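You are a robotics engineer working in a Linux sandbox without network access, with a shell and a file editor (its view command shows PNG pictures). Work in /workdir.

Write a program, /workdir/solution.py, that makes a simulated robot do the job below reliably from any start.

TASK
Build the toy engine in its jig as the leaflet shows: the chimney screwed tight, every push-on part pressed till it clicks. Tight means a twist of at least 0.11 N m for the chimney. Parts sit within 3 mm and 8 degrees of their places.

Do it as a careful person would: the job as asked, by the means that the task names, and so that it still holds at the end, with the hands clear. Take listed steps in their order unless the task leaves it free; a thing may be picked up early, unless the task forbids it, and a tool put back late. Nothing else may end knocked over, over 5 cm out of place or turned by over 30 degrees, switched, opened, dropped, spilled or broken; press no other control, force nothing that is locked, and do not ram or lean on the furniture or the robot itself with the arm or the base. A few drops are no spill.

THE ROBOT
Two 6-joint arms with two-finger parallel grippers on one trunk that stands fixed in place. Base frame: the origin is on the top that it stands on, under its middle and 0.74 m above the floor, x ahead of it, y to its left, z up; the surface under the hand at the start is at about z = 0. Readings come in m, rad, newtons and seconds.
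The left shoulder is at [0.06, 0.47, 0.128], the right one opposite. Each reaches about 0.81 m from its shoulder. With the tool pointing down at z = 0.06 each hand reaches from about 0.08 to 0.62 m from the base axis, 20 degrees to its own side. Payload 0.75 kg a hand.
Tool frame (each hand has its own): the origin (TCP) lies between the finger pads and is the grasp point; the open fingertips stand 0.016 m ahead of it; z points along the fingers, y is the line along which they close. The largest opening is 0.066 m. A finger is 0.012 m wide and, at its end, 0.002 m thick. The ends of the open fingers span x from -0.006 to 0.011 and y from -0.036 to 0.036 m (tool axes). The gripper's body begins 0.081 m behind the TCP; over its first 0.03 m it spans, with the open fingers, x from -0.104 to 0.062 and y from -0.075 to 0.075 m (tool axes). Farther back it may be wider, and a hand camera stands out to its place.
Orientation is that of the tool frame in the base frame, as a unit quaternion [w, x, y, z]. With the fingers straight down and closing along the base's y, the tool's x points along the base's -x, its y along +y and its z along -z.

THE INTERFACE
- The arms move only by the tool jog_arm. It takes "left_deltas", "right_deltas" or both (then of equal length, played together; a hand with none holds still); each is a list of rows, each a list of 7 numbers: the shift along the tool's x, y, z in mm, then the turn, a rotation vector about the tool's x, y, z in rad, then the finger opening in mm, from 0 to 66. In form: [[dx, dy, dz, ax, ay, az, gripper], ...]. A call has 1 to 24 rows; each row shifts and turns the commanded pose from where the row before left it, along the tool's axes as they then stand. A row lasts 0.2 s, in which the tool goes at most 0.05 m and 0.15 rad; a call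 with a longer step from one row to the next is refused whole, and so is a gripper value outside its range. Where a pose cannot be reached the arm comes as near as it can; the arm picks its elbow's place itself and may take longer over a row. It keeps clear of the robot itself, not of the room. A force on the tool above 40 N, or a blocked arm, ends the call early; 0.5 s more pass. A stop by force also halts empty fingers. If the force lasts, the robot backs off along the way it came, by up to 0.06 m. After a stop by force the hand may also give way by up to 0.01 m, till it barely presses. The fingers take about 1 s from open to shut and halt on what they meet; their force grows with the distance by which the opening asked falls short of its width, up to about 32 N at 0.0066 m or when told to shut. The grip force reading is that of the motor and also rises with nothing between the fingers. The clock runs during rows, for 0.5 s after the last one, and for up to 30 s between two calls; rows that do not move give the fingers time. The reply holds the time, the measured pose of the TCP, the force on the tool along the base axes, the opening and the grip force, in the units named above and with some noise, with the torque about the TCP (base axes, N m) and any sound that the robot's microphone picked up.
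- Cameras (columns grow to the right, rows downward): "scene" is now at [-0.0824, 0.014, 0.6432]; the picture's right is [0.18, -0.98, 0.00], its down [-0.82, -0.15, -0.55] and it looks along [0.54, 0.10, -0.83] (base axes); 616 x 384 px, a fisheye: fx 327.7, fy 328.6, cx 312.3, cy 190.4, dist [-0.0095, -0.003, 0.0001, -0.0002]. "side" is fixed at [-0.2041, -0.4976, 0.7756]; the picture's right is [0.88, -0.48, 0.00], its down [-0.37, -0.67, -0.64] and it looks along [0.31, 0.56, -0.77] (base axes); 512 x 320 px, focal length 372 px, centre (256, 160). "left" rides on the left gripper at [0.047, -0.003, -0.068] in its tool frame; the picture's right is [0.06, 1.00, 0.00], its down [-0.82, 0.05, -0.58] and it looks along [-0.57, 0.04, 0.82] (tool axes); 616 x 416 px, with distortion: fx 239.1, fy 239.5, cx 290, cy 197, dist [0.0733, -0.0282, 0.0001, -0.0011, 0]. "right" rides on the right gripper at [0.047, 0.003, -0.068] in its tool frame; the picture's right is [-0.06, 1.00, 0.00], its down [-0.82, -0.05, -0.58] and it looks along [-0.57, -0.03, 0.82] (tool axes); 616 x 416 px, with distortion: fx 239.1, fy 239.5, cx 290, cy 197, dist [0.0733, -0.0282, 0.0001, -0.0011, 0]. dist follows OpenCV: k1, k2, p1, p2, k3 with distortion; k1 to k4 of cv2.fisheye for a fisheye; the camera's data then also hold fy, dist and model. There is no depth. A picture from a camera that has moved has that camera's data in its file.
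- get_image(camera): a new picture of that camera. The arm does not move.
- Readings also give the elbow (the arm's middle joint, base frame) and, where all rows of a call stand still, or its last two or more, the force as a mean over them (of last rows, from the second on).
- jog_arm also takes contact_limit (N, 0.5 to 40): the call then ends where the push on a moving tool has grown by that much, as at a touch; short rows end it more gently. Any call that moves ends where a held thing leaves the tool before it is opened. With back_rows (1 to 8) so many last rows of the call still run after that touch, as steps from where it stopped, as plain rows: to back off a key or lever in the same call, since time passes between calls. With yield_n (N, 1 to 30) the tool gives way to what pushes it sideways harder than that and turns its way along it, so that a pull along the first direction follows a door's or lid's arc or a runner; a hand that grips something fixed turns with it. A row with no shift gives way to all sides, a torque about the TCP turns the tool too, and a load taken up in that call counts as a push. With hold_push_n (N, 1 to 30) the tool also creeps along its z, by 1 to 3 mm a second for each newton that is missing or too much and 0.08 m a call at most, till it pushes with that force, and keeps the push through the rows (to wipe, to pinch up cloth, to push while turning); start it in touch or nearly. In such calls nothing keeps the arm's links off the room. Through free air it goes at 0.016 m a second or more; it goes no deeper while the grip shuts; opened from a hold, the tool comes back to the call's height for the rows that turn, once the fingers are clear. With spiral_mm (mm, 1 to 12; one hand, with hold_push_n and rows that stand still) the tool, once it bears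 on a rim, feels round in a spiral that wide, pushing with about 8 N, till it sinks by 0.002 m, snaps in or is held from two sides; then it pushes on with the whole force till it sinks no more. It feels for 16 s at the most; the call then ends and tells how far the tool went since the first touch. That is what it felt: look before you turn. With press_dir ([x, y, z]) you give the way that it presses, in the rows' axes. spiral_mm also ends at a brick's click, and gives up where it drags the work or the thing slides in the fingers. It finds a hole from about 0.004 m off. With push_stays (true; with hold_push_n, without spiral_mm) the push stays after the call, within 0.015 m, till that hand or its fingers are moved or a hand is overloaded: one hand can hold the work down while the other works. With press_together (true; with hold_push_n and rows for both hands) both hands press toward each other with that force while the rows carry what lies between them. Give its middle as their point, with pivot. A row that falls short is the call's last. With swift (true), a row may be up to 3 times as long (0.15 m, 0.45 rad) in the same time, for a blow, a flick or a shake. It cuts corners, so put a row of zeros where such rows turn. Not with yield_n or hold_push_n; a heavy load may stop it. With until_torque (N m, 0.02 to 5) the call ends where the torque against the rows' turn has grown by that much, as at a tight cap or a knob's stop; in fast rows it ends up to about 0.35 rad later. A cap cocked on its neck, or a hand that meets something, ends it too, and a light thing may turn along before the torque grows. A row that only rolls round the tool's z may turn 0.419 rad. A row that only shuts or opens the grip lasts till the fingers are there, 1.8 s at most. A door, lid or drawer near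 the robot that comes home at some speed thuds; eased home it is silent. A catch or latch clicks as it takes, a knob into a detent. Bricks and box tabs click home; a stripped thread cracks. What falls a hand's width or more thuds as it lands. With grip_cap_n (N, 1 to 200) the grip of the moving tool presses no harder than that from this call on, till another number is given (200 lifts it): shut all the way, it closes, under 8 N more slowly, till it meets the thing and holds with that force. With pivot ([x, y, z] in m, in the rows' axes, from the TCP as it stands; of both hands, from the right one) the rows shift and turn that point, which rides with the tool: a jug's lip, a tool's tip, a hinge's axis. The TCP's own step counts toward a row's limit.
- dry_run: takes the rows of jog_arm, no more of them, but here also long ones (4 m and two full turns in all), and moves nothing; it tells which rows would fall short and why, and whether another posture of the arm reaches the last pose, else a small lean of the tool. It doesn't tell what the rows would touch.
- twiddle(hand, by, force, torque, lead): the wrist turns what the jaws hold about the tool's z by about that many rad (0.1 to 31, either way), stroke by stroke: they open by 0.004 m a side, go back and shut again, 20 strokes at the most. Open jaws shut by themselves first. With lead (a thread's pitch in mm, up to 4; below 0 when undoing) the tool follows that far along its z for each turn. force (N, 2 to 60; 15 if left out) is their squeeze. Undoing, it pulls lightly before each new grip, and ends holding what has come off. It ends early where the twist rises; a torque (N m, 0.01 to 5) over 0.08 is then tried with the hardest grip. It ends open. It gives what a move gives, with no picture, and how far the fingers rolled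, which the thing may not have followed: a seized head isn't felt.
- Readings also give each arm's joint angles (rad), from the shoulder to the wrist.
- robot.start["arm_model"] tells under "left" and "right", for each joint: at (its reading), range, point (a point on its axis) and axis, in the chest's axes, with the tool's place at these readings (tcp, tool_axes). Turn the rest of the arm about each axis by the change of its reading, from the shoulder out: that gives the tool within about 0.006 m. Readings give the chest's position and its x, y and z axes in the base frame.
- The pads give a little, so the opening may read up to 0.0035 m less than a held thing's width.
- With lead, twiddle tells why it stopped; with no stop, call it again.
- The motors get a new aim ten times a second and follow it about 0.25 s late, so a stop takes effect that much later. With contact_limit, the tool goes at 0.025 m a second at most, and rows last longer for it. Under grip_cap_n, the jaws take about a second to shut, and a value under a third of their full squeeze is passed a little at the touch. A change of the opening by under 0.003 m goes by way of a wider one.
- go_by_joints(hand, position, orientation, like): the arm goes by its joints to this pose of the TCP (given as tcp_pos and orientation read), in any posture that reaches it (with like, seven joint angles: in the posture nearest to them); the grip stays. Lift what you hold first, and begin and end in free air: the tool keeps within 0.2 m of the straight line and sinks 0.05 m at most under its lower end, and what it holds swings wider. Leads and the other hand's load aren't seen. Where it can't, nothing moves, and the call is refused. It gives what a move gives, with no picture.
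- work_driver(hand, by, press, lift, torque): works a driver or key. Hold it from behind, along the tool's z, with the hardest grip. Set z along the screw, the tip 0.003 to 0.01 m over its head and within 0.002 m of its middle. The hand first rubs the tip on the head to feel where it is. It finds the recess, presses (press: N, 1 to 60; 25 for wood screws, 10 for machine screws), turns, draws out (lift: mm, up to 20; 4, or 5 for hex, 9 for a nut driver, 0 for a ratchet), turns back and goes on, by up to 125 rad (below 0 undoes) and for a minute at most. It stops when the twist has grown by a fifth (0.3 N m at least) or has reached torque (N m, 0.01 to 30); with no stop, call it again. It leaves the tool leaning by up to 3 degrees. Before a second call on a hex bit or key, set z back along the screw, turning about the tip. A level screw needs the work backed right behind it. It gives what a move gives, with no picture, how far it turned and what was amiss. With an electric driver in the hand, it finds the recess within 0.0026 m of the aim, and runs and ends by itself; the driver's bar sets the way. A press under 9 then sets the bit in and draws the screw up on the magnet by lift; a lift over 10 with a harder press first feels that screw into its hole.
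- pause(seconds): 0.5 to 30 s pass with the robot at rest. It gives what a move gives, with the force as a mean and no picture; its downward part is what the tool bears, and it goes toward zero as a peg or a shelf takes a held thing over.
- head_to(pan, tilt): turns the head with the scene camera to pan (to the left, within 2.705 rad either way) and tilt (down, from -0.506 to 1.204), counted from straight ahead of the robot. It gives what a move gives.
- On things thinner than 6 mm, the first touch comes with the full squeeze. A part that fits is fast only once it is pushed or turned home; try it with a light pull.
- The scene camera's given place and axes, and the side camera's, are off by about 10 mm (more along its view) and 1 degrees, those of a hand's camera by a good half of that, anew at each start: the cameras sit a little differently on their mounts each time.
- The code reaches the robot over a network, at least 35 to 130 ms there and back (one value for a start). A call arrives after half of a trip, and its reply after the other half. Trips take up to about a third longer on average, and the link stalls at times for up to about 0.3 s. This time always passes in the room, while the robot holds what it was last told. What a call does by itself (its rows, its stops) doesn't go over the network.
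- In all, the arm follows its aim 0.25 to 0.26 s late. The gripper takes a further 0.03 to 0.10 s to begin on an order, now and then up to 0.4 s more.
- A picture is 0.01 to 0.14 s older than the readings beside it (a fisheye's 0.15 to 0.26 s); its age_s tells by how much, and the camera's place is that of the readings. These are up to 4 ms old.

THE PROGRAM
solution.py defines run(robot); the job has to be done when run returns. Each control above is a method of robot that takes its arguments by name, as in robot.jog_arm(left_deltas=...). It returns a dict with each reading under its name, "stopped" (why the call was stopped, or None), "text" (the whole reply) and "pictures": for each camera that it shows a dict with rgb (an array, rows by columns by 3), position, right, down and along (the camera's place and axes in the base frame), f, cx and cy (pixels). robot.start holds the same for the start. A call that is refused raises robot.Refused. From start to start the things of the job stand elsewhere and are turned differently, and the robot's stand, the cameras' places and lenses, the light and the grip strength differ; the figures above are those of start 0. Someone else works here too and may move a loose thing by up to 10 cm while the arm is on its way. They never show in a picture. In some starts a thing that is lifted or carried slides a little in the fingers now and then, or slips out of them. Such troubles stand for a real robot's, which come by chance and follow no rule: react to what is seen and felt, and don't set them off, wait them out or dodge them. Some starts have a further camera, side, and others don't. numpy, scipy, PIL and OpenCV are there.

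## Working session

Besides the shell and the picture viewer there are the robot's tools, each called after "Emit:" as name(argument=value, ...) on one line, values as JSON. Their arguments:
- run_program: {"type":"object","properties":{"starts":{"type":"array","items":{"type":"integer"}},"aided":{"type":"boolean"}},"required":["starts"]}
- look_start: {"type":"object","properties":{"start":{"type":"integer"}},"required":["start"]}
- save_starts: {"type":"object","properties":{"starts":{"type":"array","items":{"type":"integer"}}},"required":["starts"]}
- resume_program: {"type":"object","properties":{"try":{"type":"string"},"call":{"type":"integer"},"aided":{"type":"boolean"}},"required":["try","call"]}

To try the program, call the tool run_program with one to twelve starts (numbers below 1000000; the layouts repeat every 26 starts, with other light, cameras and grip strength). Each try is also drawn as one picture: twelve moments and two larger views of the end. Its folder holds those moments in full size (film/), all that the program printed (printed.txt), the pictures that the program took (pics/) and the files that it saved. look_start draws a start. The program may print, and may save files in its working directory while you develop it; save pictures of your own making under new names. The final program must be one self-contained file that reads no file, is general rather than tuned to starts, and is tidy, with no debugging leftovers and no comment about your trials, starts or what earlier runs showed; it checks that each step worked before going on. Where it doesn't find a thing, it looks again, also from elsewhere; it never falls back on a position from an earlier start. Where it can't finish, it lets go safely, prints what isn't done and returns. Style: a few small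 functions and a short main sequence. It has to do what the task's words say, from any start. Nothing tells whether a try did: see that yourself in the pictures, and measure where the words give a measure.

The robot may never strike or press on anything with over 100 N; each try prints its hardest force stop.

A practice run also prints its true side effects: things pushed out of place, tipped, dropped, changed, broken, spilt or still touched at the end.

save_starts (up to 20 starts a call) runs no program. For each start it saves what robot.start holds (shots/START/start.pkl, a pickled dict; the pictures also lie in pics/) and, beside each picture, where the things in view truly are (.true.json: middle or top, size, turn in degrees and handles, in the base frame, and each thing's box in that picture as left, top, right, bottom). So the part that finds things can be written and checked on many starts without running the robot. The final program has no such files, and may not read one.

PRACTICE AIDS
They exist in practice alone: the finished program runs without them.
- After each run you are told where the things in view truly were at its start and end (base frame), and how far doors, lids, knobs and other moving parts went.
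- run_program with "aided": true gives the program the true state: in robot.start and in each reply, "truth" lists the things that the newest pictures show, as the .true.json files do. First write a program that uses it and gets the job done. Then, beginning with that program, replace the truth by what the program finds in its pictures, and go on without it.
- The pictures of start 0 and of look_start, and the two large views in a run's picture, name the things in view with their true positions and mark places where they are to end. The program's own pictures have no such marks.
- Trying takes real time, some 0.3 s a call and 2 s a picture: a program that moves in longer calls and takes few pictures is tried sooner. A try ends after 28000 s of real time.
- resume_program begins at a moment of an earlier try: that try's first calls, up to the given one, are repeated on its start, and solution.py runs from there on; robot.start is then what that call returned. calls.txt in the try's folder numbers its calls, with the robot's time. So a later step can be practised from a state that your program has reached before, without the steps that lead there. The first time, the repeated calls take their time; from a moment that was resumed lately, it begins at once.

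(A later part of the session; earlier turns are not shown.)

```bash
cd /workdir && cat src/c_vision.py src/d_arm.py
```

```text
# ---------------------------------------------------------------- fitting shapes to pictures

EDGE_NOISE = 1.5  # pixels


def tint(rgb):
    """Two shares of hue that shading hardly changes, and a little of the brightness."""
    r, g, b = np.moveaxis(np.asarray(rgb, np.float32), -1, 0)
    total = r + g + b + 30
    return np.stack([(r - g) / total, ((r + g) / 2 - b) / total, 0.1 * np.log(np.maximum(total, 10))], -1)


def likeness(tints, colour):
    """How much each tint looks like the colour, be it shaded or blurred into the table's: from 0 to 1."""
    seen, expected = (tints - tint(TABLE)) * (1, 1, 1.5), (tint(colour) - tint(TABLE)) * (1, 1, 1.5)
    size = norm(expected)
    if size == 0:
        return np.exp(-0.5 * norm(seen / (0.025, 0.035, 0.07)) ** 2)
    share = np.clip(seen @ expected / size ** 2, np.clip(0.85 - 0.65 * size, 0.45, 1), 1.4)[..., None]
    slack = 0.02 + 0.12 * share * size + 0.03 * (max(colour) < 60)
    return np.exp(-0.5 * norm((seen - share * expected) / (slack * (1, 1, 1.2))) ** 2)


def balanced(rgb):
    """The picture with its brightness and colour cast set so that the table has its usual colour."""
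    few = rgb[::4, ::4]
    for _ in range(2):
        table = norm((tint(few) - tint(TABLE))[..., :2]) < 0.055
        if table.mean() > 0.02:
            gain = (TABLE / np.percentile(few[table], 60, axis=0)).astype(np.float32)
            rgb, few = rgb * gain, few * gain
    return rgb


def sample(image, pixels):
    pixels = pixels.astype(np.float32)
    return cv2.remap(image, pixels[..., 0], pixels[..., 1], cv2.INTER_LINEAR, borderMode=cv2.BORDER_REPLICATE)


class View:
    """A picture with its lens. Points are given in the camera's frame."""

    def __init__(self, picture):
        self.rgb = balanced(picture['rgb'].astype(np.float32))
        self.size = np.array(self.rgb.shape[1::-1])
        self.focal = np.array([picture['f'], picture.get('fy', picture['f'])])
        self.centre = np.array([picture['cx'], picture['cy']])
        self.dist = np.array(picture.get('dist', np.zeros(5)), float)
        self.fisheye = picture.get('model') == 'fisheye'
        self.given = framed(*(picture[key] for key in ('position', 'right', 'down', 'along')))
        self.pose, self.fingers, self.tints, self.maps = self.given, [], tint(self.rgb), {}

    def like(self, colour):
        """How much each pixel looks like the colour; behind the fingers it may be anything."""
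        if tuple(colour) not in self.maps:
            self.maps[tuple(colour)] = image = likeness(self.tints, colour).astype(np.float32)
            for shape, T in self.fingers:
                points = carry(T, shape.points)
                cv2.fillConvexPoly(image, cv2.convexHull(self.project(points[points[:, 2] > 10]).astype(np.int32)), 0.15)
        return self.maps[tuple(colour)]

    def project(self, points):
        depth = np.maximum(points[..., 2], 1e-3)
        x, y = points[..., 0] / depth, points[..., 1] / depth
        square, k = x * x + y * y, self.dist
        if self.fisheye:
            radius = np.sqrt(square) + 1e-9
            angle = np.arctan(radius)
            scale = angle * np.polyval([*k[3::-1], 1], angle ** 2) / radius
            u, v = x * scale, y * scale
        else:
            square = np.minimum(square, 3.0)
            scale = 1 + k[0] * square + k[1] * square ** 2
            u = x * scale + 2 * k[2] * x * y + k[3] * (square + 2 * x * x)
            v = y * scale + 2 * k[3] * x * y + k[2] * (square + 2 * y * y)
        return np.stack([u, v], -1) * self.focal + self.centre

    def shows(self, points, margin=4):
        pixels = self.project(points)
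        return (points[..., 2] > 10) & ((pixels > margin) & (pixels < self.size - 1 - margin)).all(-1)


class Edges:
    """The visible edge samples of a rigid group of (shape, pose in the group) at the pose T before the camera."""

    def __init__(self, view, group, T, others=(), most=700):
        found = []
        for member, (shape, inside) in enumerate(group):
            index = shape.facing(inv(T @ inside)[:3, 3])
            found.append(np.c_[carry(inside, shape.points[index]), shape.along[index] @ inside[:3, :3].T,
                               np.full(len(index), member), index])
        found = np.vstack(found)
        found = found[view.shows(carry(T, found[:, :3]))]
        found = found[np.random.default_rng(0).permutation(len(found))[:3 * most]]
        points = carry(T, found[:, :3])
        rays, along = unit(points), found[:, 3:6] @ T[:3, :3].T
        aside = unit(np.cross(rays, along)) * 1.5 / view.focal[0]
        things = [(shape, T @ inside) for shape, inside in group] + list(others)
        met = cast(things, unit(np.vstack([rays, rays - aside, rays + aside])))
        reach, colours, normals = (a.reshape(3, len(rays), *a.shape[1:]) for a in met)
        colours[reach > 9e3] = TABLE
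        change = tint(colours[2]) - tint(colours[1])
        real = (norm(change) > 0.01) | (norm(normals[2] - normals[1]) > 0.5) | (abs(reach[2] - reach[1]) > 4)
        clear = (reach[0] > norm(points) - 0.4) & (reach[1:].min(0) > norm(points) - 5)
        keep = np.flatnonzero(real & clear & (norm(np.cross(rays, along)) > 0.2))[:most]
        self.view, self.points, self.along = view, found[keep, :3], found[keep, 3:6]
        self.member, self.index = found[keep, 6:].astype(int).T
        self.change, self.sides = change[keep], colours[1:, keep]
        self.place(T)

    def place(self, T):
        """Works out each sample's pixel, its normal there and how a small step of the group moves it."""
        points = carry(T, self.points)
        self.pixels = self.view.project(points)
        slopes = np.stack([self.view.project(points + 0.01 * axis) - self.pixels for axis in T[:3, :3].T], -1) / 0.01
        tangent = unit(np.einsum('nij,nj->ni', slopes, self.along))
        self.normal = np.c_[-tangent[:, 1], tangent[:, 0]]
        self.flow = np.concatenate([slopes, np.cross(self.points[:, None], slopes)], -1)
        self.slope = np.einsum('ni,nij->nj', self.normal, self.flow)

    def agreement(self, before, after):
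        """How well a change of colour across each edge agrees with the expected one, from 0 to 1."""
        size = norm(self.change)[:, None]
        agreed = np.einsum('nkc,nc->nk', tint(after) - tint(before), self.change) / (0.25 * size ** 2 + 1e-9)
        return np.where(size > 0.03, np.clip(agreed, 0, 1), 1)

    def match(self, width):
        """For each sample, how far along its normal the picture's edge lies (pixels), and how clear it is."""
        steps = np.arange(-np.ceil(2.5 * width) - 2, np.ceil(2.5 * width) + 2.1, 0.5)
        line = self.pixels[:, None] + steps[:, None] * self.normal[:, None]
        tangent = self.normal[:, None, ::-1] * (1, -1)
        colour = sum(sample(self.view.rgb, line + t * tangent) for t in (-1.3, 0, 1.3)) / 3
        jump = norm(colour[:, 4:-2] - colour[:, 2:-4]) + 0.5 * norm(colour[:, 5:-1] - colour[:, 1:-5])
        contrast = jump / (colour[:, 3:-3].sum(-1) / 3 + 40) * self.agreement(colour[:, :-6], colour[:, 6:])
        left, middle, right = jump[:, :-2], jump[:, 1:-1], jump[:, 2:]
        clearness = ((middle >= left) & (middle > right)) * (contrast ** 2 / (contrast ** 2 + 0.2 ** 2))[:, 1:-1]
        best = np.arange(len(line)), (clearness * np.exp(-0.5 * (steps[4:-4] / width) ** 2)).argmax(1)
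        fine = 0.25 * (right - left)[best] / np.maximum((2 * middle - left - right)[best], 1e-6)
        return steps[4:-4][best[1]] + np.clip(fine, -0.25, 0.25), clearness[best]

    def score(self, moves, blur):
        """How well the picture, blurred, shows these edges after each of many small steps of the group."""
        few = slice(0, 250)
        pixels = self.pixels[few, None] + np.einsum('nij,kj->nki', self.flow[few], moves)
        image = cv2.GaussianBlur(self.view.tints, (0, 0), 0.7 * blur)
        aside = blur * self.normal[few, None]
        seen = sample(image, pixels + aside) - sample(image, pixels - aside)
        size = norm(self.change[few])[:, None]
        agreed = np.einsum('nkc,nc->nk', seen, self.change[few]) / (size ** 2 + 1e-9)
        return np.where(size > 0.03, np.tanh(2 * agreed), 0.4 * np.tanh(norm(seen) / 0.03)).mean(0)


def search(edges, doubt):
    """The small step of the group, within the covariance doubt, after which its edges show best."""
    random = np.random.default_rng(1)
    root = np.linalg.cholesky(doubt)
    moves = 1.3 * random.standard_normal((1500, 6))
    gain, axes = np.linalg.eigh(root.T @ edges.slope.T @ edges.slope @ root / len(edges.slope))
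    for blur in (3.0, 3.0, 2.0, 1.5, 1.0):
        merit = edges.score(moves @ root.T, blur) - 0.004 * (moves ** 2).sum(1)
        best = moves[np.argsort(-merit)[:30]]
        jitter = np.minimum(0.5 * blur / np.sqrt(gain + 1e-9), 0.4) * random.standard_normal((570, 6)) @ axes.T
        moves = np.vstack([best, np.repeat(best, 19, 0) + jitter])
    return root @ best[0]


class Fit:
    """The pose of a group before the camera, from a guess with the covariance doubt in the group's frame."""

    def __init__(self, view, group, guess, doubt, others=(), wide=True):
        self.pose, self.quality, self.count, self.doubt = guess, 0.0, 0, doubt
        self.sureness, firm = np.zeros((6, 6)), np.linalg.inv(doubt)
        edges = Edges(view, group, guess, others)
        if len(edges.points) >= 15 and wide:
            self.pose = guess @ step(search(edges, doubt))
        for widths in ((3, 2.5, 2), (1.5, 1.2, 1, 1)):
            edges = Edges(view, group, self.pose, others)
            if len(edges.points) < 15:
                return
            for width in widths:
                edges.place(self.pose)
                offset, clearness = edges.match(width)
                move, off_guess = np.zeros(6), unstep(inv(guess) @ self.pose)
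                for _ in range(4):
                    miss = offset - edges.slope @ move
                    weight = clearness / (1 + (miss / (0.5 * width)) ** 2) ** 2
                    self.sureness = (edges.slope.T * weight) @ edges.slope / EDGE_NOISE ** 2
                    pull = edges.slope.T @ (weight * offset) / EDGE_NOISE ** 2
                    move = np.linalg.solve(self.sureness + firm, pull - firm @ off_guess)
                self.pose = self.pose @ step(move)
        self.edges, self.hits, self.count = edges, clearness * np.exp(-0.5 * miss ** 2), len(miss)
        self.telling = np.where(norm(edges.change) > 0.03, 1, 0.2)
        self.quality = np.average(self.hits, weights=self.telling)
        self.doubt = np.linalg.inv(self.sureness + firm)


def seen_from(view, things):
    """Things given in the base frame, and the fingers of a hand's camera, as they lie before the camera."""
    return placed(things, inv(view.pose)) + view.fingers


def doubt_at(T, frame, mm, degrees):
    """What a small step of a frame, with these deviations, does to a thing at T that goes with it."""
    A = adjoint(inv(T) @ frame)
    return A @ spread(mm, degrees) @ A.T


class Looks:
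    """How a group on the table looks from nine sides: coloured points on it and points of the table round it."""

    def __init__(self, group):
        corners = np.vstack([carry(T, shape.corners) for shape, T in group])
        self.group, self.size = group, norm(corners[:, :2]).max()
        self.breadth, self.height = np.ptp(corners[:, :2], axis=0).min(), min(corners[:, 2].max(), 40)
        cell, random, rows = max(1, self.size / 50), np.random.default_rng(0), []
        across = np.arange(-self.size - 30, self.size + 30, cell)
        grid = np.stack(np.meshgrid(across, across, [5000]), -1).reshape(-1, 3)
        for turn, tilt in [(0, 0), *[(turn, 38) for turn in range(0, 360, 45)]]:
            eye = flat(0, 0, self.height / 2, turn * DEG) @ pose(turn=(np.pi - tilt * DEG) * Y) @ flat(0, 0, -5000)
            reach, colours, _ = cast([(shape, inv(eye) @ T) for shape, T in group], unit(grid))
            missed = reach.reshape(len(across), -1) > 9e3
            outside, nearest = distance_transform_edt(missed, cell, return_indices=True)
            points = carry(eye, unit(grid) * reach.reshape(missed.shape)[tuple(nearest)].reshape(-1, 1))
            colours[missed.ravel()] = TABLE
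            usable = np.flatnonzero((~missed | (abs(outside - 5 - cell) < cell)).ravel() & (points[:, 2] < 60))
            _, kinds, counts = np.unique(colours[usable], axis=0, return_inverse=True, return_counts=True)
            rarity = counts[kinds.ravel()] ** -0.5
            rows += [np.r_[points[i], colours[i], -eye[:3, 2]] for i in random.choice(usable, 64, p=rarity / rarity.sum())]
        self.points, colours, self.sides = np.split(np.array(rows), 3, axis=1)
        self.palette, kinds = np.unique(colours, axis=0, return_inverse=True)
        self.kinds, self.table = kinds.ravel(), (self.palette == TABLE).all(1)

    def merit(self, view, tries):
        """How well the picture's colours agree with the group at each (x, y, yaw), from 0 to 1."""
        camera, feet = inv(view.pose).astype(np.float32), tries * (1, 1, 0)
        cos, sin = np.cos(tries[:, 2:]), np.sin(tries[:, 2:])
        x, y, z = camera[:3, :3].T
        axes = np.stack([cos * x + sin * y, cos * y - sin * x, 0 * cos + z], 1)
        pixels = view.project(carry(camera, feet)[:, None] + self.points @ axes)
        columns, rows = (pixels + 0.5).astype(int).clip(0, view.size - 1).T
        seen = np.stack([view.like(colour) for colour in self.palette])[self.kinds[:, None], rows, columns]
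        x, y, z = np.split(unit(view.pose[:3, 3] - feet), 3, axis=1)
        weight = np.exp(12 * (self.sides @ np.c_[cos * x + sin * y, cos * y - sin * x, z].T - 1))
        member = np.eye(len(self.palette))[self.kinds].T
        totals = member @ weight + 1e-9
        shares = np.where(self.table[:, None], 1, totals / totals[~self.table].sum(0))
        return ((0.1 + 0.9 * (member @ (weight * seen)) / totals) ** shares).prod(0)

    def spot(self, view, middle, radius, count):
        """The (x, y, yaw) within radius of middle at which the colours agree best."""
        def leaders(tries, merits, count):
            best = []
            while len(best) < count and merits.max() > 0:
                best.append(merits.argmax())
                merits = merits * (norm(tries[:, :2] - tries[best[-1], :2]) > 8 + 0.4 * self.size)
            return tries[best]

        def share(image, mm):
            return cv2.blur(image, (1 + 2 * int(mm * view.focal[0] / view.pose[2, 3]),) * 2)[rows, columns]

        random = np.random.default_rng(0)
        tries = random.uniform(-1, 1, (int(radius ** 2 / 3), 3)) * (radius, radius, np.pi) + (*middle[:2], 0)
        centres = carry(inv(view.pose), tries * (1, 1, 0) + self.height / 2 * Z)
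        columns, rows = view.project(centres).astype(int).clip(0, view.size - 1).T
        near, far = self.breadth / 2, self.breadth / 2 + 25
        apart = (far ** 2 * share(view.like(TABLE), far) - near ** 2 * share(view.like(TABLE), near)) / (far ** 2 - near ** 2)
        amounts = np.bincount(self.kinds) * ~self.table
        own = np.prod([(0.03 + share(view.like(colour), near)) ** amount for colour, amount in zip(self.palette, amounts / amounts.sum())], 0)
        hope = (own - 0.03) * (0.05 + apart.clip(0, 1) ** 2) * view.shows(centres) * (norm(tries[:, :2] - middle[:2]) < radius)
        if hope.max() < 0.01:
            return []
        tries = leaders(tries[hope > 0.003], hope[hope > 0.003], 24)
        for stride, keep in ((0.3, 20), (0.3, 14), (0.3, 8), (0.2, 6), (0.2, 5), (0.1, 4), (0.1, 4), (0.04, count)):
            jitter = random.standard_normal((60, 1, 3)) * stride * (self.size + 5, self.size + 5, 1.5)
            jitter[20:] *= 10 ** random.uniform(-1.5, 0, (40, 1, 3))
            jitter[:40 if keep == 20 else 8, :, 2] += random.integers(1, 16, (40 if keep == 20 else 8, 1)) * np.pi / (8 if keep > 10 else 2)
            shift = (jitter[..., 0] + 1j * jitter[..., 1]) * np.exp(1j * tries[:, 2])
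            tries = np.vstack([tries, *(tries + np.stack([shift.real, shift.imag, 0 * shift.real + jitter[..., 2]], -1))])
            tries = leaders(tries, self.merit(view, tries) * (norm(tries[:, :2] - middle[:2]) < radius), keep)
        return tries

    def judge(self, view, T):
        """Fits the group that stands near T on the table; gives a score and its pose."""
        doubt = doubt_at(T, view.pose, (0.1, 0.1, 6), 0.2) + spread(np.array([1, 1, 0.5]) * (2 + self.size / 40), (0.5, 0.5, 7))
        fit = Fit(view, self.group, inv(view.pose) @ T, doubt, view.fingers)
        T = view.pose @ fit.pose
        x, y, _ = view.pose[:3, 3] + (T - view.pose)[:3, 3] * view.pose[2, 3] / (view.pose - T)[2, 3]
        return fit.quality * self.merit(view, np.array([[x, y, yaw_of(T)]]))[0], flat(x, y, 0, yaw_of(T))

    def find(self, view, middle, radius, heading=0.0, bias=0.08, count=3):
        """Where the group may stand within radius of middle, as (score, pose) pairs, the best first.

        Turns near to heading are favoured by the share bias.
        """
        found = []
        for place in self.spot(view, middle, radius, count):
            tries = place + np.outer(range(4), Z) * np.pi / 2
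            merits = self.merit(view, tries)
            rivals = [self.judge(view, flat(x, y, 0, yaw)) for x, y, yaw in tries[merits > 0.75 * merits.max()]]
            found += best_first((score * (1 + bias * np.cos(yaw_of(T) - heading)), T) for score, T in rivals)[:1]
        return best_first(found)


# ---------------------------------------------------------------- the arms

JOINTS = [0, 1, 3, 4, 5, 6]
TRAIL = np.array([1.5, 11, 6, 2, 2.5, 2.5]) / 1000  # how far friction keeps each joint behind its aim (rad)
STIFFNESS = np.array([43, 265, 227, 10, 37, 10])  # N m / rad
FINGERS_DOWN = pose(turn=np.pi * Y)
PAD = flat(2.3, 0, 16)  # the middle of the fingertips in the tool's frame


class Arm:
    """One arm. Its true joint angles are the read ones plus offsets; all poses asked of it are true ones."""

    def __init__(self, robot, side):
        start, model = robot.start, robot.start['arm_model'][side]
        chest = framed(start['chest position'], *start['chest axes'])
        self.robot, self.side, self.opening, self.held, self.clicked = robot, side, 66.0, None, False
        self.axes = unit(np.array(model['axis'])[JOINTS] @ chest[:3, :3].T)
        self.pivots = carry(chest, np.array(model['point'])[JOINTS] * 1000)
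        self.outward, self.elbow_room = np.sign(self.pivots[0, 1]), 40
        self.rest, self.limits = np.array(model['at'])[JOINTS], np.array(model['range'])[JOINTS]
        self.rest_tool = chest @ framed(model['tcp'], *model['tool_axes'])
        self.given_mount = inv(self.rest_tool) @ View(start['pictures'][side]).given
        self.mount, self.offsets = self.given_mount, np.zeros(6)
        self.note(start)
        self.command = pose(self.tool[:3, 3] + 6 * Z) @ FINGERS_DOWN
        self.sag, self.trail = self.joints - self.solve(self.command, self.joints), TRAIL

    def chain(self, joints):
        """The tool's pose at these joint angles, and how each joint moves it."""
        T, axes, pivots = np.eye(4), [], []
        for axis, pivot, angle in zip(self.axes, self.pivots, joints - self.rest):
            axes.append(T[:3, :3] @ axis)
            pivots.append(carry(T, pivot))
            T = T @ pose(pivot, axis * angle) @ pose(-pivot)
        T = T @ self.rest_tool
        return T, np.c_[np.cross(axes, T[:3, 3] - pivots), axes].T

    def solve(self, target, joints):
        """The joint angles near these that give the pose, or None."""
        for _ in range(25):
            T, slopes = self.chain(joints)
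            change = np.linalg.lstsq(slopes, gap(T, target), rcond=None)[0]
            joints = joints + change / max(1, abs(change).max() / 0.4)
            if abs(change).max() < 1e-4:
                return joints
        return None

    def note(self, reply):
        w, *xyz = reply[self.side + '_orientation']
        read = pose(np.array(reply[self.side + '_tcp_pos']) * 1000, Rotation.from_quat([*xyz, w]).as_rotvec())
        rough = np.array(reply[self.side + '_joint angles'])[JOINTS]
        fine = self.solve(read, rough)
        self.joints = rough if fine is None else fine
        self.gap = reply[self.side + '_finger_gap'] * 1000
        self.twist = -read[:3, 2] @ reply[self.side + '_torque']
        self.clicked |= 'heard: snap' in reply['text']
        self.reply = reply

    @property
    def tool(self):
        return self.chain(self.joints + self.offsets)[0]

    @property
    def aim(self):
        """The read joint angles at which the arm would come to rest but for friction."""
        joints = self.solve(self.command, self.joints)
        return self.joints if joints is None else joints + self.sag

    def look(self):
        """A new picture, with the pose of the camera that took it."""
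        view = View(self.robot.get_image(camera=self.side)['pictures'][self.side])
        view.joints, view.pose, view.fingers = self.joints, self.tool @ self.mount, placed(fingers(self.gap), inv(self.mount))
        return view

    def deltas(self, poses):
        return {self.side + '_deltas': [[*unstep(inv(a) @ b).tolist(), float(self.opening)] for a, b in zip(poses, poses[1:])]}

    def send(self, aims, **options):
        """Plays these aims; tells whether they ran to their end. A stop that was not asked for is a trouble."""
        poses = [self.command]
        for aim in aims:
            poses += between(poses[-1], self.chain(aim - self.sag)[0], 48, 0.145)
        for first in range(0, len(poses) - 1, 24):
            self.note(self.robot.jog_arm(**self.deltas(poses[first:first + 25]), **options))
            stop = self.reply['stopped'] or 'out of reach' * ('out of reach' in self.reply['text'])
            if stop:
                self.command = self.chain(self.joints)[0]
                if 'torque grew' in stop:
                    return False
                raise Trouble(stop)
        self.command = poses[-1]
        return True

    def route(self, targets, pace):
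        """Read joint angles along straight lines through these poses, or None where one is out of reach."""
        T, joints, way = self.tool, self.joints + self.offsets, []
        for target in targets:
            for T in between(T, target, pace, pace / 300):
                joints = self.solve(T, joints)
                if joints is None or ((joints - self.offsets)[:, None] * (1, -1) < self.limits * (1, -1) + 0.02).any():
                    return None
                way.append(joints - self.offsets)
        return way

    def strain(self, poses):
        """What each pose costs for a nearly straight arm, or for an elbow that sticks out past the table."""
        shoulder, elbow, _, wrist = self.pivots[1:5]
        upper, fore, hand = norm(np.diff([shoulder, elbow, wrist, self.rest_tool[:3, 3]], axis=0))
        way = np.array(poses)[:, :3] @ (0, 0, -hand, 1) - shoulder
        span, level = norm(way), norm(way[:, :2])
        rise = np.arctan2(way[:, 2], level) + np.arccos(np.clip((upper ** 2 + span ** 2 - fore ** 2) / (2 * upper * span), -1, 1))
        out = self.outward * upper * np.cos(rise) * way[:, 1] / level - self.elbow_room
        return np.maximum(out + 35, 0) ** 2 / 25 + np.where(out > 0, np.inf, 0) + np.maximum(span + 20 - upper - fore, 0) ** 2 / 5

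    def allows(self, targets):
        """Whether the arm can pass through these poses without meeting the robot."""
        way = self.route(targets, 120)
        if way is None or len(way) > 24:
            return False
        poses = [self.command, *[self.chain(joints - self.sag)[0] for joints in way]]
        return 'would fall short' not in self.robot.dry_run(**self.deltas(poses))['text']

    def go(self, *targets, pace=35, free=True):
        """Moves through these poses, each joint's aim leading it by as much as it trails; learns that in free air."""
        way = self.route(targets, pace)
        if way is None:
            raise Trouble('out of reach')
        before = [self.joints, *way][-min(len(way) + 1, 3)]
        moves = np.diff([self.joints, *way], axis=0)
        sense = np.clip(np.where(abs(moves) > 0.001, moves, way - self.joints) / 0.001, -1, 1)
        aims = list(way + sense * self.trail)
        self.send(aims + aims[-1:] * 2)
        if free:
            lag, moved = aims[-1] - self.joints, self.joints - before
            sense = np.sign(np.where(abs(moved) > 0.002, moved, lag))
            excess = lag - np.where(abs(moved) > 0.002, sense * self.trail, lag.clip(-self.trail, self.trail))
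            self.sag = self.sag - 0.6 * excess
            self.trail = (self.trail + 0.1 * sense * excess * (pace < 10)).clip(0.5 * TRAIL, 1.6 * TRAIL)

    def ease(self, target, within=(0.5, 0.6, 1.5)):
        """Creeps to a pose nearby till it is within so many mm."""
        for _ in range(5):
            if (abs(gap(self.tool, target)) > np.r_[within, [0.6 * DEG] * 3]).any():
                self.go(target, pace=4)

    def grip(self, opening):
        self.opening = min(opening, 66)
        self.send([self.aim] * 3)

    def push(self, force):
        """Bears down with this force (N) and none sideways, by aiming the soft joints beyond where they are."""
        torque = self.chain(self.joints + self.offsets)[1][2] * -force / 1000
        aim = self.joints + torque / STIFFNESS + self.trail * np.clip(torque, -1, 1)
        self.send([*np.linspace(self.aim, aim, 5)[1:], aim, aim])
```

```bash
cd /workdir && cat src/e_calibration.py src/f_bench.py src/h_main.py
```

```text
# ---------------------------------------------------------------- calibration

JOINT_ERRORS = np.array([0.7, 0.5, 0.7, 2, 2, 2.5]) * DEG


def calibrate(arms, jig, sightings):
    """Sets the arms' joint offsets and camera mounts that explain the sightings best; gives the jig's pose.

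    A sighting is an arm, its read joint angles (None for its own fingers), a fitted pose and that pose's doubt.
    """
    usual = np.r_[30, 30, 1, 0.002, 0.002, 0.1, np.tile(np.r_[JOINT_ERRORS, [5] * 3, [0.6 * DEG] * 3], len(arms))]
    errors = np.zeros(len(usual))
    for round_ in range(8):
        rows, misses = [np.diag(1 / usual)], [errors / usual]
        for arm, joints, seen, doubt in sightings:
            own, slopes = 6 + 12 * arms.index(arm), np.zeros((6, len(usual)))
            T = arm.given_mount @ step(errors[own + 6:own + 12]) @ seen
            slopes[:, own + 6:own + 12] = adjoint(inv(seen))
            if joints is not None:
                tool, by_joint = arm.chain(joints + errors[own:own + 6])
                slopes[:, :6] = -np.eye(6)
                slopes[:, own:own + 6] = adjoint(inv(T) @ pose(turn=-unstep(tool)[3:])) @ by_joint
                T = inv(jig @ step(errors[:6])) @ tool @ T
            scale = inv(np.linalg.cholesky(doubt))
            if round_ > 2:
                scale /= np.sqrt(1 + (norm(scale @ unstep(T)) / 4) ** 2)
            rows.append(scale @ slopes)
            misses.append(scale @ unstep(T))
        errors -= np.linalg.lstsq(np.vstack(rows), np.concatenate(misses), rcond=None)[0]
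    for arm, own in zip(arms, errors[6:].reshape(-1, 12)):
        arm.offsets, arm.mount = own[:6], arm.given_mount @ step(own[6:])
    return jig @ step(errors[:6])


def viewpoint(arm, point, distance, yaw=0, pitch=0, roll=0):
    """A tool pose from which the hand's camera sees a point between the fingers (angles in degrees)."""
    T = (flat(0, 0, 0, (yaw - 90) * arm.outward * DEG) @ pose(turn=-pitch * DEG * Y)
         @ pose(turn=-roll * arm.outward * DEG * X) @ FINGERS_DOWN)
    T[:3, 3] = point - T[:3, :3] @ (arm.mount[:3, 3] + distance * unit(np.array([-0.42, 0, 0.9])))
    return T


def learn_arm(bench, arm, first_guess, sightings):
    """Looks at the jig from many sides to learn where the hand and its camera truly are."""
    good = 0
    for angles in ((270, 0, 0, 0), (250, 30, 8, 0), (250, -30, 8, 0), (280, 0, 25, 0), (220, 0, -18, 0),
                   (220, 0, 0, 18), (220, 0, 0, -14), (170, 0, 0, 0)):
        target = viewpoint(arm, bench.jig[:3, 3], *angles)
        if bench.room(arm, [target], 66).min() < 15 or not arm.allows([target]):
            continue
        arm.go(target)
        view = arm.look()
        guess, doubt = bench.jig, doubt_at(bench.jig, view.pose, 4, 2 if good < 3 else 1)
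        if not good:
            for _, found in Looks(alone('jig')).find(view, bench.jig[:3, 3], 80, count=1):
                guess = found @ flat(0, 0, 0, np.pi * (found[:2, 0] @ guess[:2, 0] < 0))
            doubt = spread((8, 8, 12), (3, 3, 4))
        fit = Fit(view, alone('jig'), inv(view.pose) @ guess, doubt, view.fingers)
        say('jig', angles, fit.quality)
        if fit.quality > 0.55:
            good += 1
            sightings.append((arm, view.joints, fit.pose, 2 * fit.doubt + doubt_at(bench.jig, view.pose, 0.7, 0.15)))
            if good > 3:
                fit = Fit(view, fingers(66), inv(arm.mount), doubt_at(arm.tool, view.pose, 2, 0.3))
                sightings += [(arm, None, fit.pose, 9 * fit.doubt + spread(0.3, 0.3))] * bool(fit.quality > 0.5)
            bench.jig = calibrate(bench.arms, first_guess, sightings)
    say('learnt', six(bench.jig), arm.offsets / DEG, six(inv(arm.given_mount) @ arm.mount))
    if good < 5:
        raise Trouble(f'the {arm.side} hand does not see the jig well enough')


# ---------------------------------------------------------------- the work place

HAND = np.vstack([Shape([solid], 14).points for solid in (
    box(DARK, (-24, 24), (-75, 75), (-111, -81)), box(DARK, (-112, -20), (-22, 22), (-150, -95)),
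    box(DARK, (20, 62), (-14, 14), (-90, -60)), box(DARK, (-40, 40), (-40, 40), (-230, -111)))])
FINGER = Shape([(DARK, np.vstack([box(DARK, (-4, 8.5), (0, 2), [16])[1], box(DARK, (-19, 25), (0, 30), [-40])[1]]))], 5).points
HEAD_TURNS = ((0, 1.2), (0.8, 1.1), (-0.8, 1.1), (0, 0.8), (2, 1.2), (-2, 1.2))


def seat_of(part):
    return flat(part.seat[0], 0, part.seat[1])


@cache
def looks(name, rest):
    return Looks(alone(name, rests(name)[rest]))


class Bench:
    """The robot, and what it knows of the things round it."""

    def __init__(self, robot):
        self.robot, self.arms = robot, [Arm(robot, 'left'), Arm(robot, 'right')]
        self.jig = self.engine = self.table = None
        self.todo, self.loose, self.fallen, self.built = WORKS + BODY, {}, set(), []
        self.fixtures = alone('post') + [(SHAPES['shoulder'], flat(*arm.pivots[0, :2])) for arm in self.arms]

    def others(self, but=None):
        """All things that stand about, as (shape, pose) pairs."""
        loose = [(SHAPES[part.name], T) for part, T in self.loose.items() if part != but]
        return self.fixtures + loose + placed(self.built, self.engine)

    def room(self, arm, poses, opening, but=None):
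        """How near the hand, with what it holds, comes to anything at each of these poses."""
        points = [HAND, FINGER + (0, opening / 2, 0), FINGER * (1, -1, 1) - (0, opening / 2, 0)]
        if arm.held is not None and but is None:
            shape = SHAPES[self.todo[0].name]
            points.append(carry(arm.held, shape.points[::len(shape.points) // 200 + 1]))
        points = np.array([carry(T, np.vstack(points)) for T in poses])
        return np.minimum(clearance(points, self.others(but)).min(1), points[:, :len(HAND), 2].min(1) + 2)

    def plan(self, arm, target, then=()):
        """The way up, across and down to a pose that keeps clearest of everything and allows what comes then."""
        start, ways = arm.tool, []
        for height in (0, 75, 95, 120, 150, 190, 240):
            first, last = (raised(T, max(height - T[2, 3], 0)) for T in (start, target))
            half = gap(first, last) / 2
            away = unit((first[:3, 3] + half[:3] - arm.pivots[0]) * (1, 1, 0))
            for aside in (0 * X, half[:3] * (1, -1, 0), half[:3] * (-1, 1, 0), 60 * X, -60 * X, 50 * away, 110 * away):
                way = [first, pose(half[:3] + aside) @ turned(first, half[3:]), last, target]
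                poses = [T for a, b in zip([start, *way], way) for T in between(a, b, 15, 0.12)]
                strain = arm.strain(poses)[2:].sum() / 4
                if strain < np.inf:
                    crowding = np.maximum(22 - self.room(arm, poses, max(arm.opening, arm.gap)), 0)
                    ways.append((-len(poses) - strain - (crowding ** 2).sum() / 8, way))
        return next((way for _, way in best_first(ways)[:6] if arm.allows([*way, *then])), None)

    def travel(self, arm, target):
        way = self.plan(arm, target)
        if way is None:
            raise Trouble('no clear way')
        say('way', [T[:3, 3].round() for T in way])
        arm.go(*way)

    def park(self, arm):
        """Takes the hand out of the way, and out of the view of the head's camera."""
        target = flat(230, 430 * arm.outward, 260, -90 * DEG * arm.outward) @ FINGERS_DOWN
        if self.jig is None:
            arm.go(flat(230, arm.tool[1, 3], 290) @ FINGERS_DOWN, target)
        elif norm(gap(arm.tool, target)[:3]) > 60:
            self.travel(arm, target)

    def head_views(self):
        """Pictures from the head in one direction after another, set right by the jig once that is known."""
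        for arm in self.arms:
            self.park(arm)
        for pan, tilt in HEAD_TURNS:
            self.robot.head_to(pan=pan, tilt=tilt)
            view = View(self.robot.get_image(camera='scene')['pictures']['scene'])
            if self.jig is not None:
                group = alone('jig') + placed(self.built, flat(0, 0, BED))
                fit = Fit(view, group, inv(view.pose) @ self.jig, doubt_at(self.jig, view.pose, (10, 10, 15), 1))
                say('anchor', fit.quality, six(inv(view.pose) @ self.jig @ inv(fit.pose)))
                view.pose = self.jig @ inv(fit.pose) if fit.quality > 0.35 else view.pose
            yield view

    def find(self, group, least, bias=0.08):
        """Where a large thing stands, and the picture that shows it; None if no picture does."""
        for view in self.head_views():
            middle, heading = (np.zeros(3), 0) if self.jig is None else (self.jig[:3, 3], yaw_of(self.jig))
            for score, T in Looks(group).find(view, middle, 520, heading, bias)[:1]:
                say('large', score, six(T))
                if score > least:
                    return T, view
        return None, None

    def find_jig(self):
        """The jig's front is the end with the red arrow."""
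        T, view = self.find(alone('jig'), 0.25)
        if T is None:
            raise Trouble('the jig is not to be seen')
        arrow = np.array([[(end * x, y, 5.4) for x in (98, 101, 104) for y in (-3, 0, 3)] for end in (1, -1)])
        redness = sample(view.tints, view.project(carry(inv(view.pose) @ T, arrow)))[..., 0].max(1)
        say('arrow', redness)
        self.jig = T @ flat(0, 0, 0, np.pi * redness.argmax())

    def find_table(self):
        """The table's outline, which also tells how far the elbows may stick out."""
        view = next(self.head_views())
        grid = np.stack(np.meshgrid(np.arange(-700, 700, 10), np.arange(-900, 900, 10), [0]), -1)[:, :, 0]
        points = carry(inv(view.pose), grid)
        table = (sample(view.like(TABLE), view.project(points)) > 0.3) & view.shows(points)
        table = grid[cv2.morphologyEx(table.astype(np.uint8), cv2.MORPH_OPEN, np.ones((3, 3))) > 0, :2]
        self.table = ConvexHull(table).equations
        for arm in self.arms:
            arm.elbow_room = np.percentile(arm.outward * (table[:, 1] - arm.pivots[0, 1]), 99.7) - 85
            say('elbow room', arm.elbow_room)

    def find_fixtures(self):
        """The leaflet on its stand, and the rack with the wheelsets."""
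        self.fixtures = self.fixtures[:3] + alone('jig', self.jig)
        leaflet, _ = self.find(alone('leaflet'), 0.2, bias=1)
        rack, _ = self.find(alone('rack') + [(SHAPES[part.name], flat(x, 0, RACK)) for part, x in SLOTS.items()], 0.1)
        if leaflet is not None:
            self.fixtures += alone('leaflet', leaflet)
        if rack is not None:
            rack = rack @ flat(0, 0, 0, np.pi * (rack[:2, 0] @ self.jig[:2, 0] < 0))
            self.fixtures += alone('rack', rack)
            self.loose = {part: rack @ flat(x, 0, RACK) for part, x in SLOTS.items()}

    def spot(self, view, part, middle, radius):
        """Where a part may lie on the table in a picture, as (score, pose) pairs: upright, unless it has fallen."""
        return best_first((score, T @ rest) for i, rest in enumerate(rests(part.name)[:None if part in self.fallen else 1])
                          for score, T in looks(part.name, i).find(view, middle, radius, yaw_of(self.jig)))

    def survey(self, wanted):
        """Finds anew the parts on the table, the large ones first, looking round till the wanted one is among them."""
        self.loose = {part: T for part, T in self.loose.items() if part in SLOTS and part not in self.fallen}
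        for view in self.head_views():
            for part in sorted(set(self.todo) - set(self.loose), key=lambda part: (-np.ptp(SHAPES[part.name].corners, axis=0).prod(), part)):
                for score, T in self.spot(view, part, self.jig[:3, 3], 520):
                    if score > 0.1 and clearance(carry(T, [middle_of(part.name)]), self.others())[0] > 6:
                        say('survey', part.name, score, six(T))
                        self.loose[part] = T
                        break
            if wanted in self.loose:
                return
            self.fallen.add(wanted)
        raise Trouble('it is not to be seen')


def get_clear(bench, arm, part):
    """After a trouble: rises, and stands the part aside if it is still in the hand."""
    if arm.held is None or arm.gap < 5:
        bench.fallen.add(part)
        return let_go(arm)
    arm.go(raised(arm.tool, 30), pace=5, free=False)
    see_held(bench, arm, arm.look(), 2)
    put_aside(bench, arm, part)


def take(bench, arm, part):
    """Picks the part up, first righting or shifting it where it lies awkwardly."""
    for _ in range(4):
        if pick(bench, arm, part):
            return
        put_aside(bench, arm, part)
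    raise Trouble('it lies awkwardly')


def put_on(bench, part):
    """Does one step of the leaflet with the arm on that end of the jig, beginning again after a trouble."""
    idle, arm = sorted(bench.arms, key=lambda arm: (arm.pivots[0] @ bench.jig[:3, 0]) * (1 if part in BODY else -1))
    bench.park(idle)
    troubles = 0
    while troubles < 6:
        try:
            if troubles:
                get_clear(bench, arm, part)
            bench.engine = raised(bench.jig, BED)
            take(bench, arm, part)
            line_up(bench, arm, part)
            insert(bench, arm, part)
            if part.name == 'chimney':
                screw_down(bench, arm, part)
            let_go(arm)
            return check_seat(bench, arm, part)
        except Trouble as trouble:
            troubles += 1
            print(f'{part.name}: {trouble}')
            say('TROUBLE', part.name, trouble, six(arm.tool), arm.gap)
    raise Trouble(f'the {part.name} could not be put on')


def get_ready(bench):
    """Finds the jig and what stands round it, and calibrates both arms on the jig."""
    bench.find_jig()
    bench.find_fixtures()
    first_guess, sightings = bench.jig, []
    for arm in bench.arms:
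        learn_arm(bench, arm, first_guess, sightings)
        bench.park(arm)
    bench.find_table()
    bench.find_fixtures()


def run(robot):
    bench = Bench(robot)
    try:
        get_ready(bench)
        for part in list(bench.todo):
            checkpoint(bench)
            put_on(bench, part)
            bench.built += alone(part.name, seat_of(part))
            bench.todo.remove(part)
        for arm in bench.arms:
            bench.park(arm)
        print('The engine is built.')
    except Trouble as trouble:
        print(f'Stopped: {trouble}. Not put on:', ', '.join(part.name for part in bench.todo))
```

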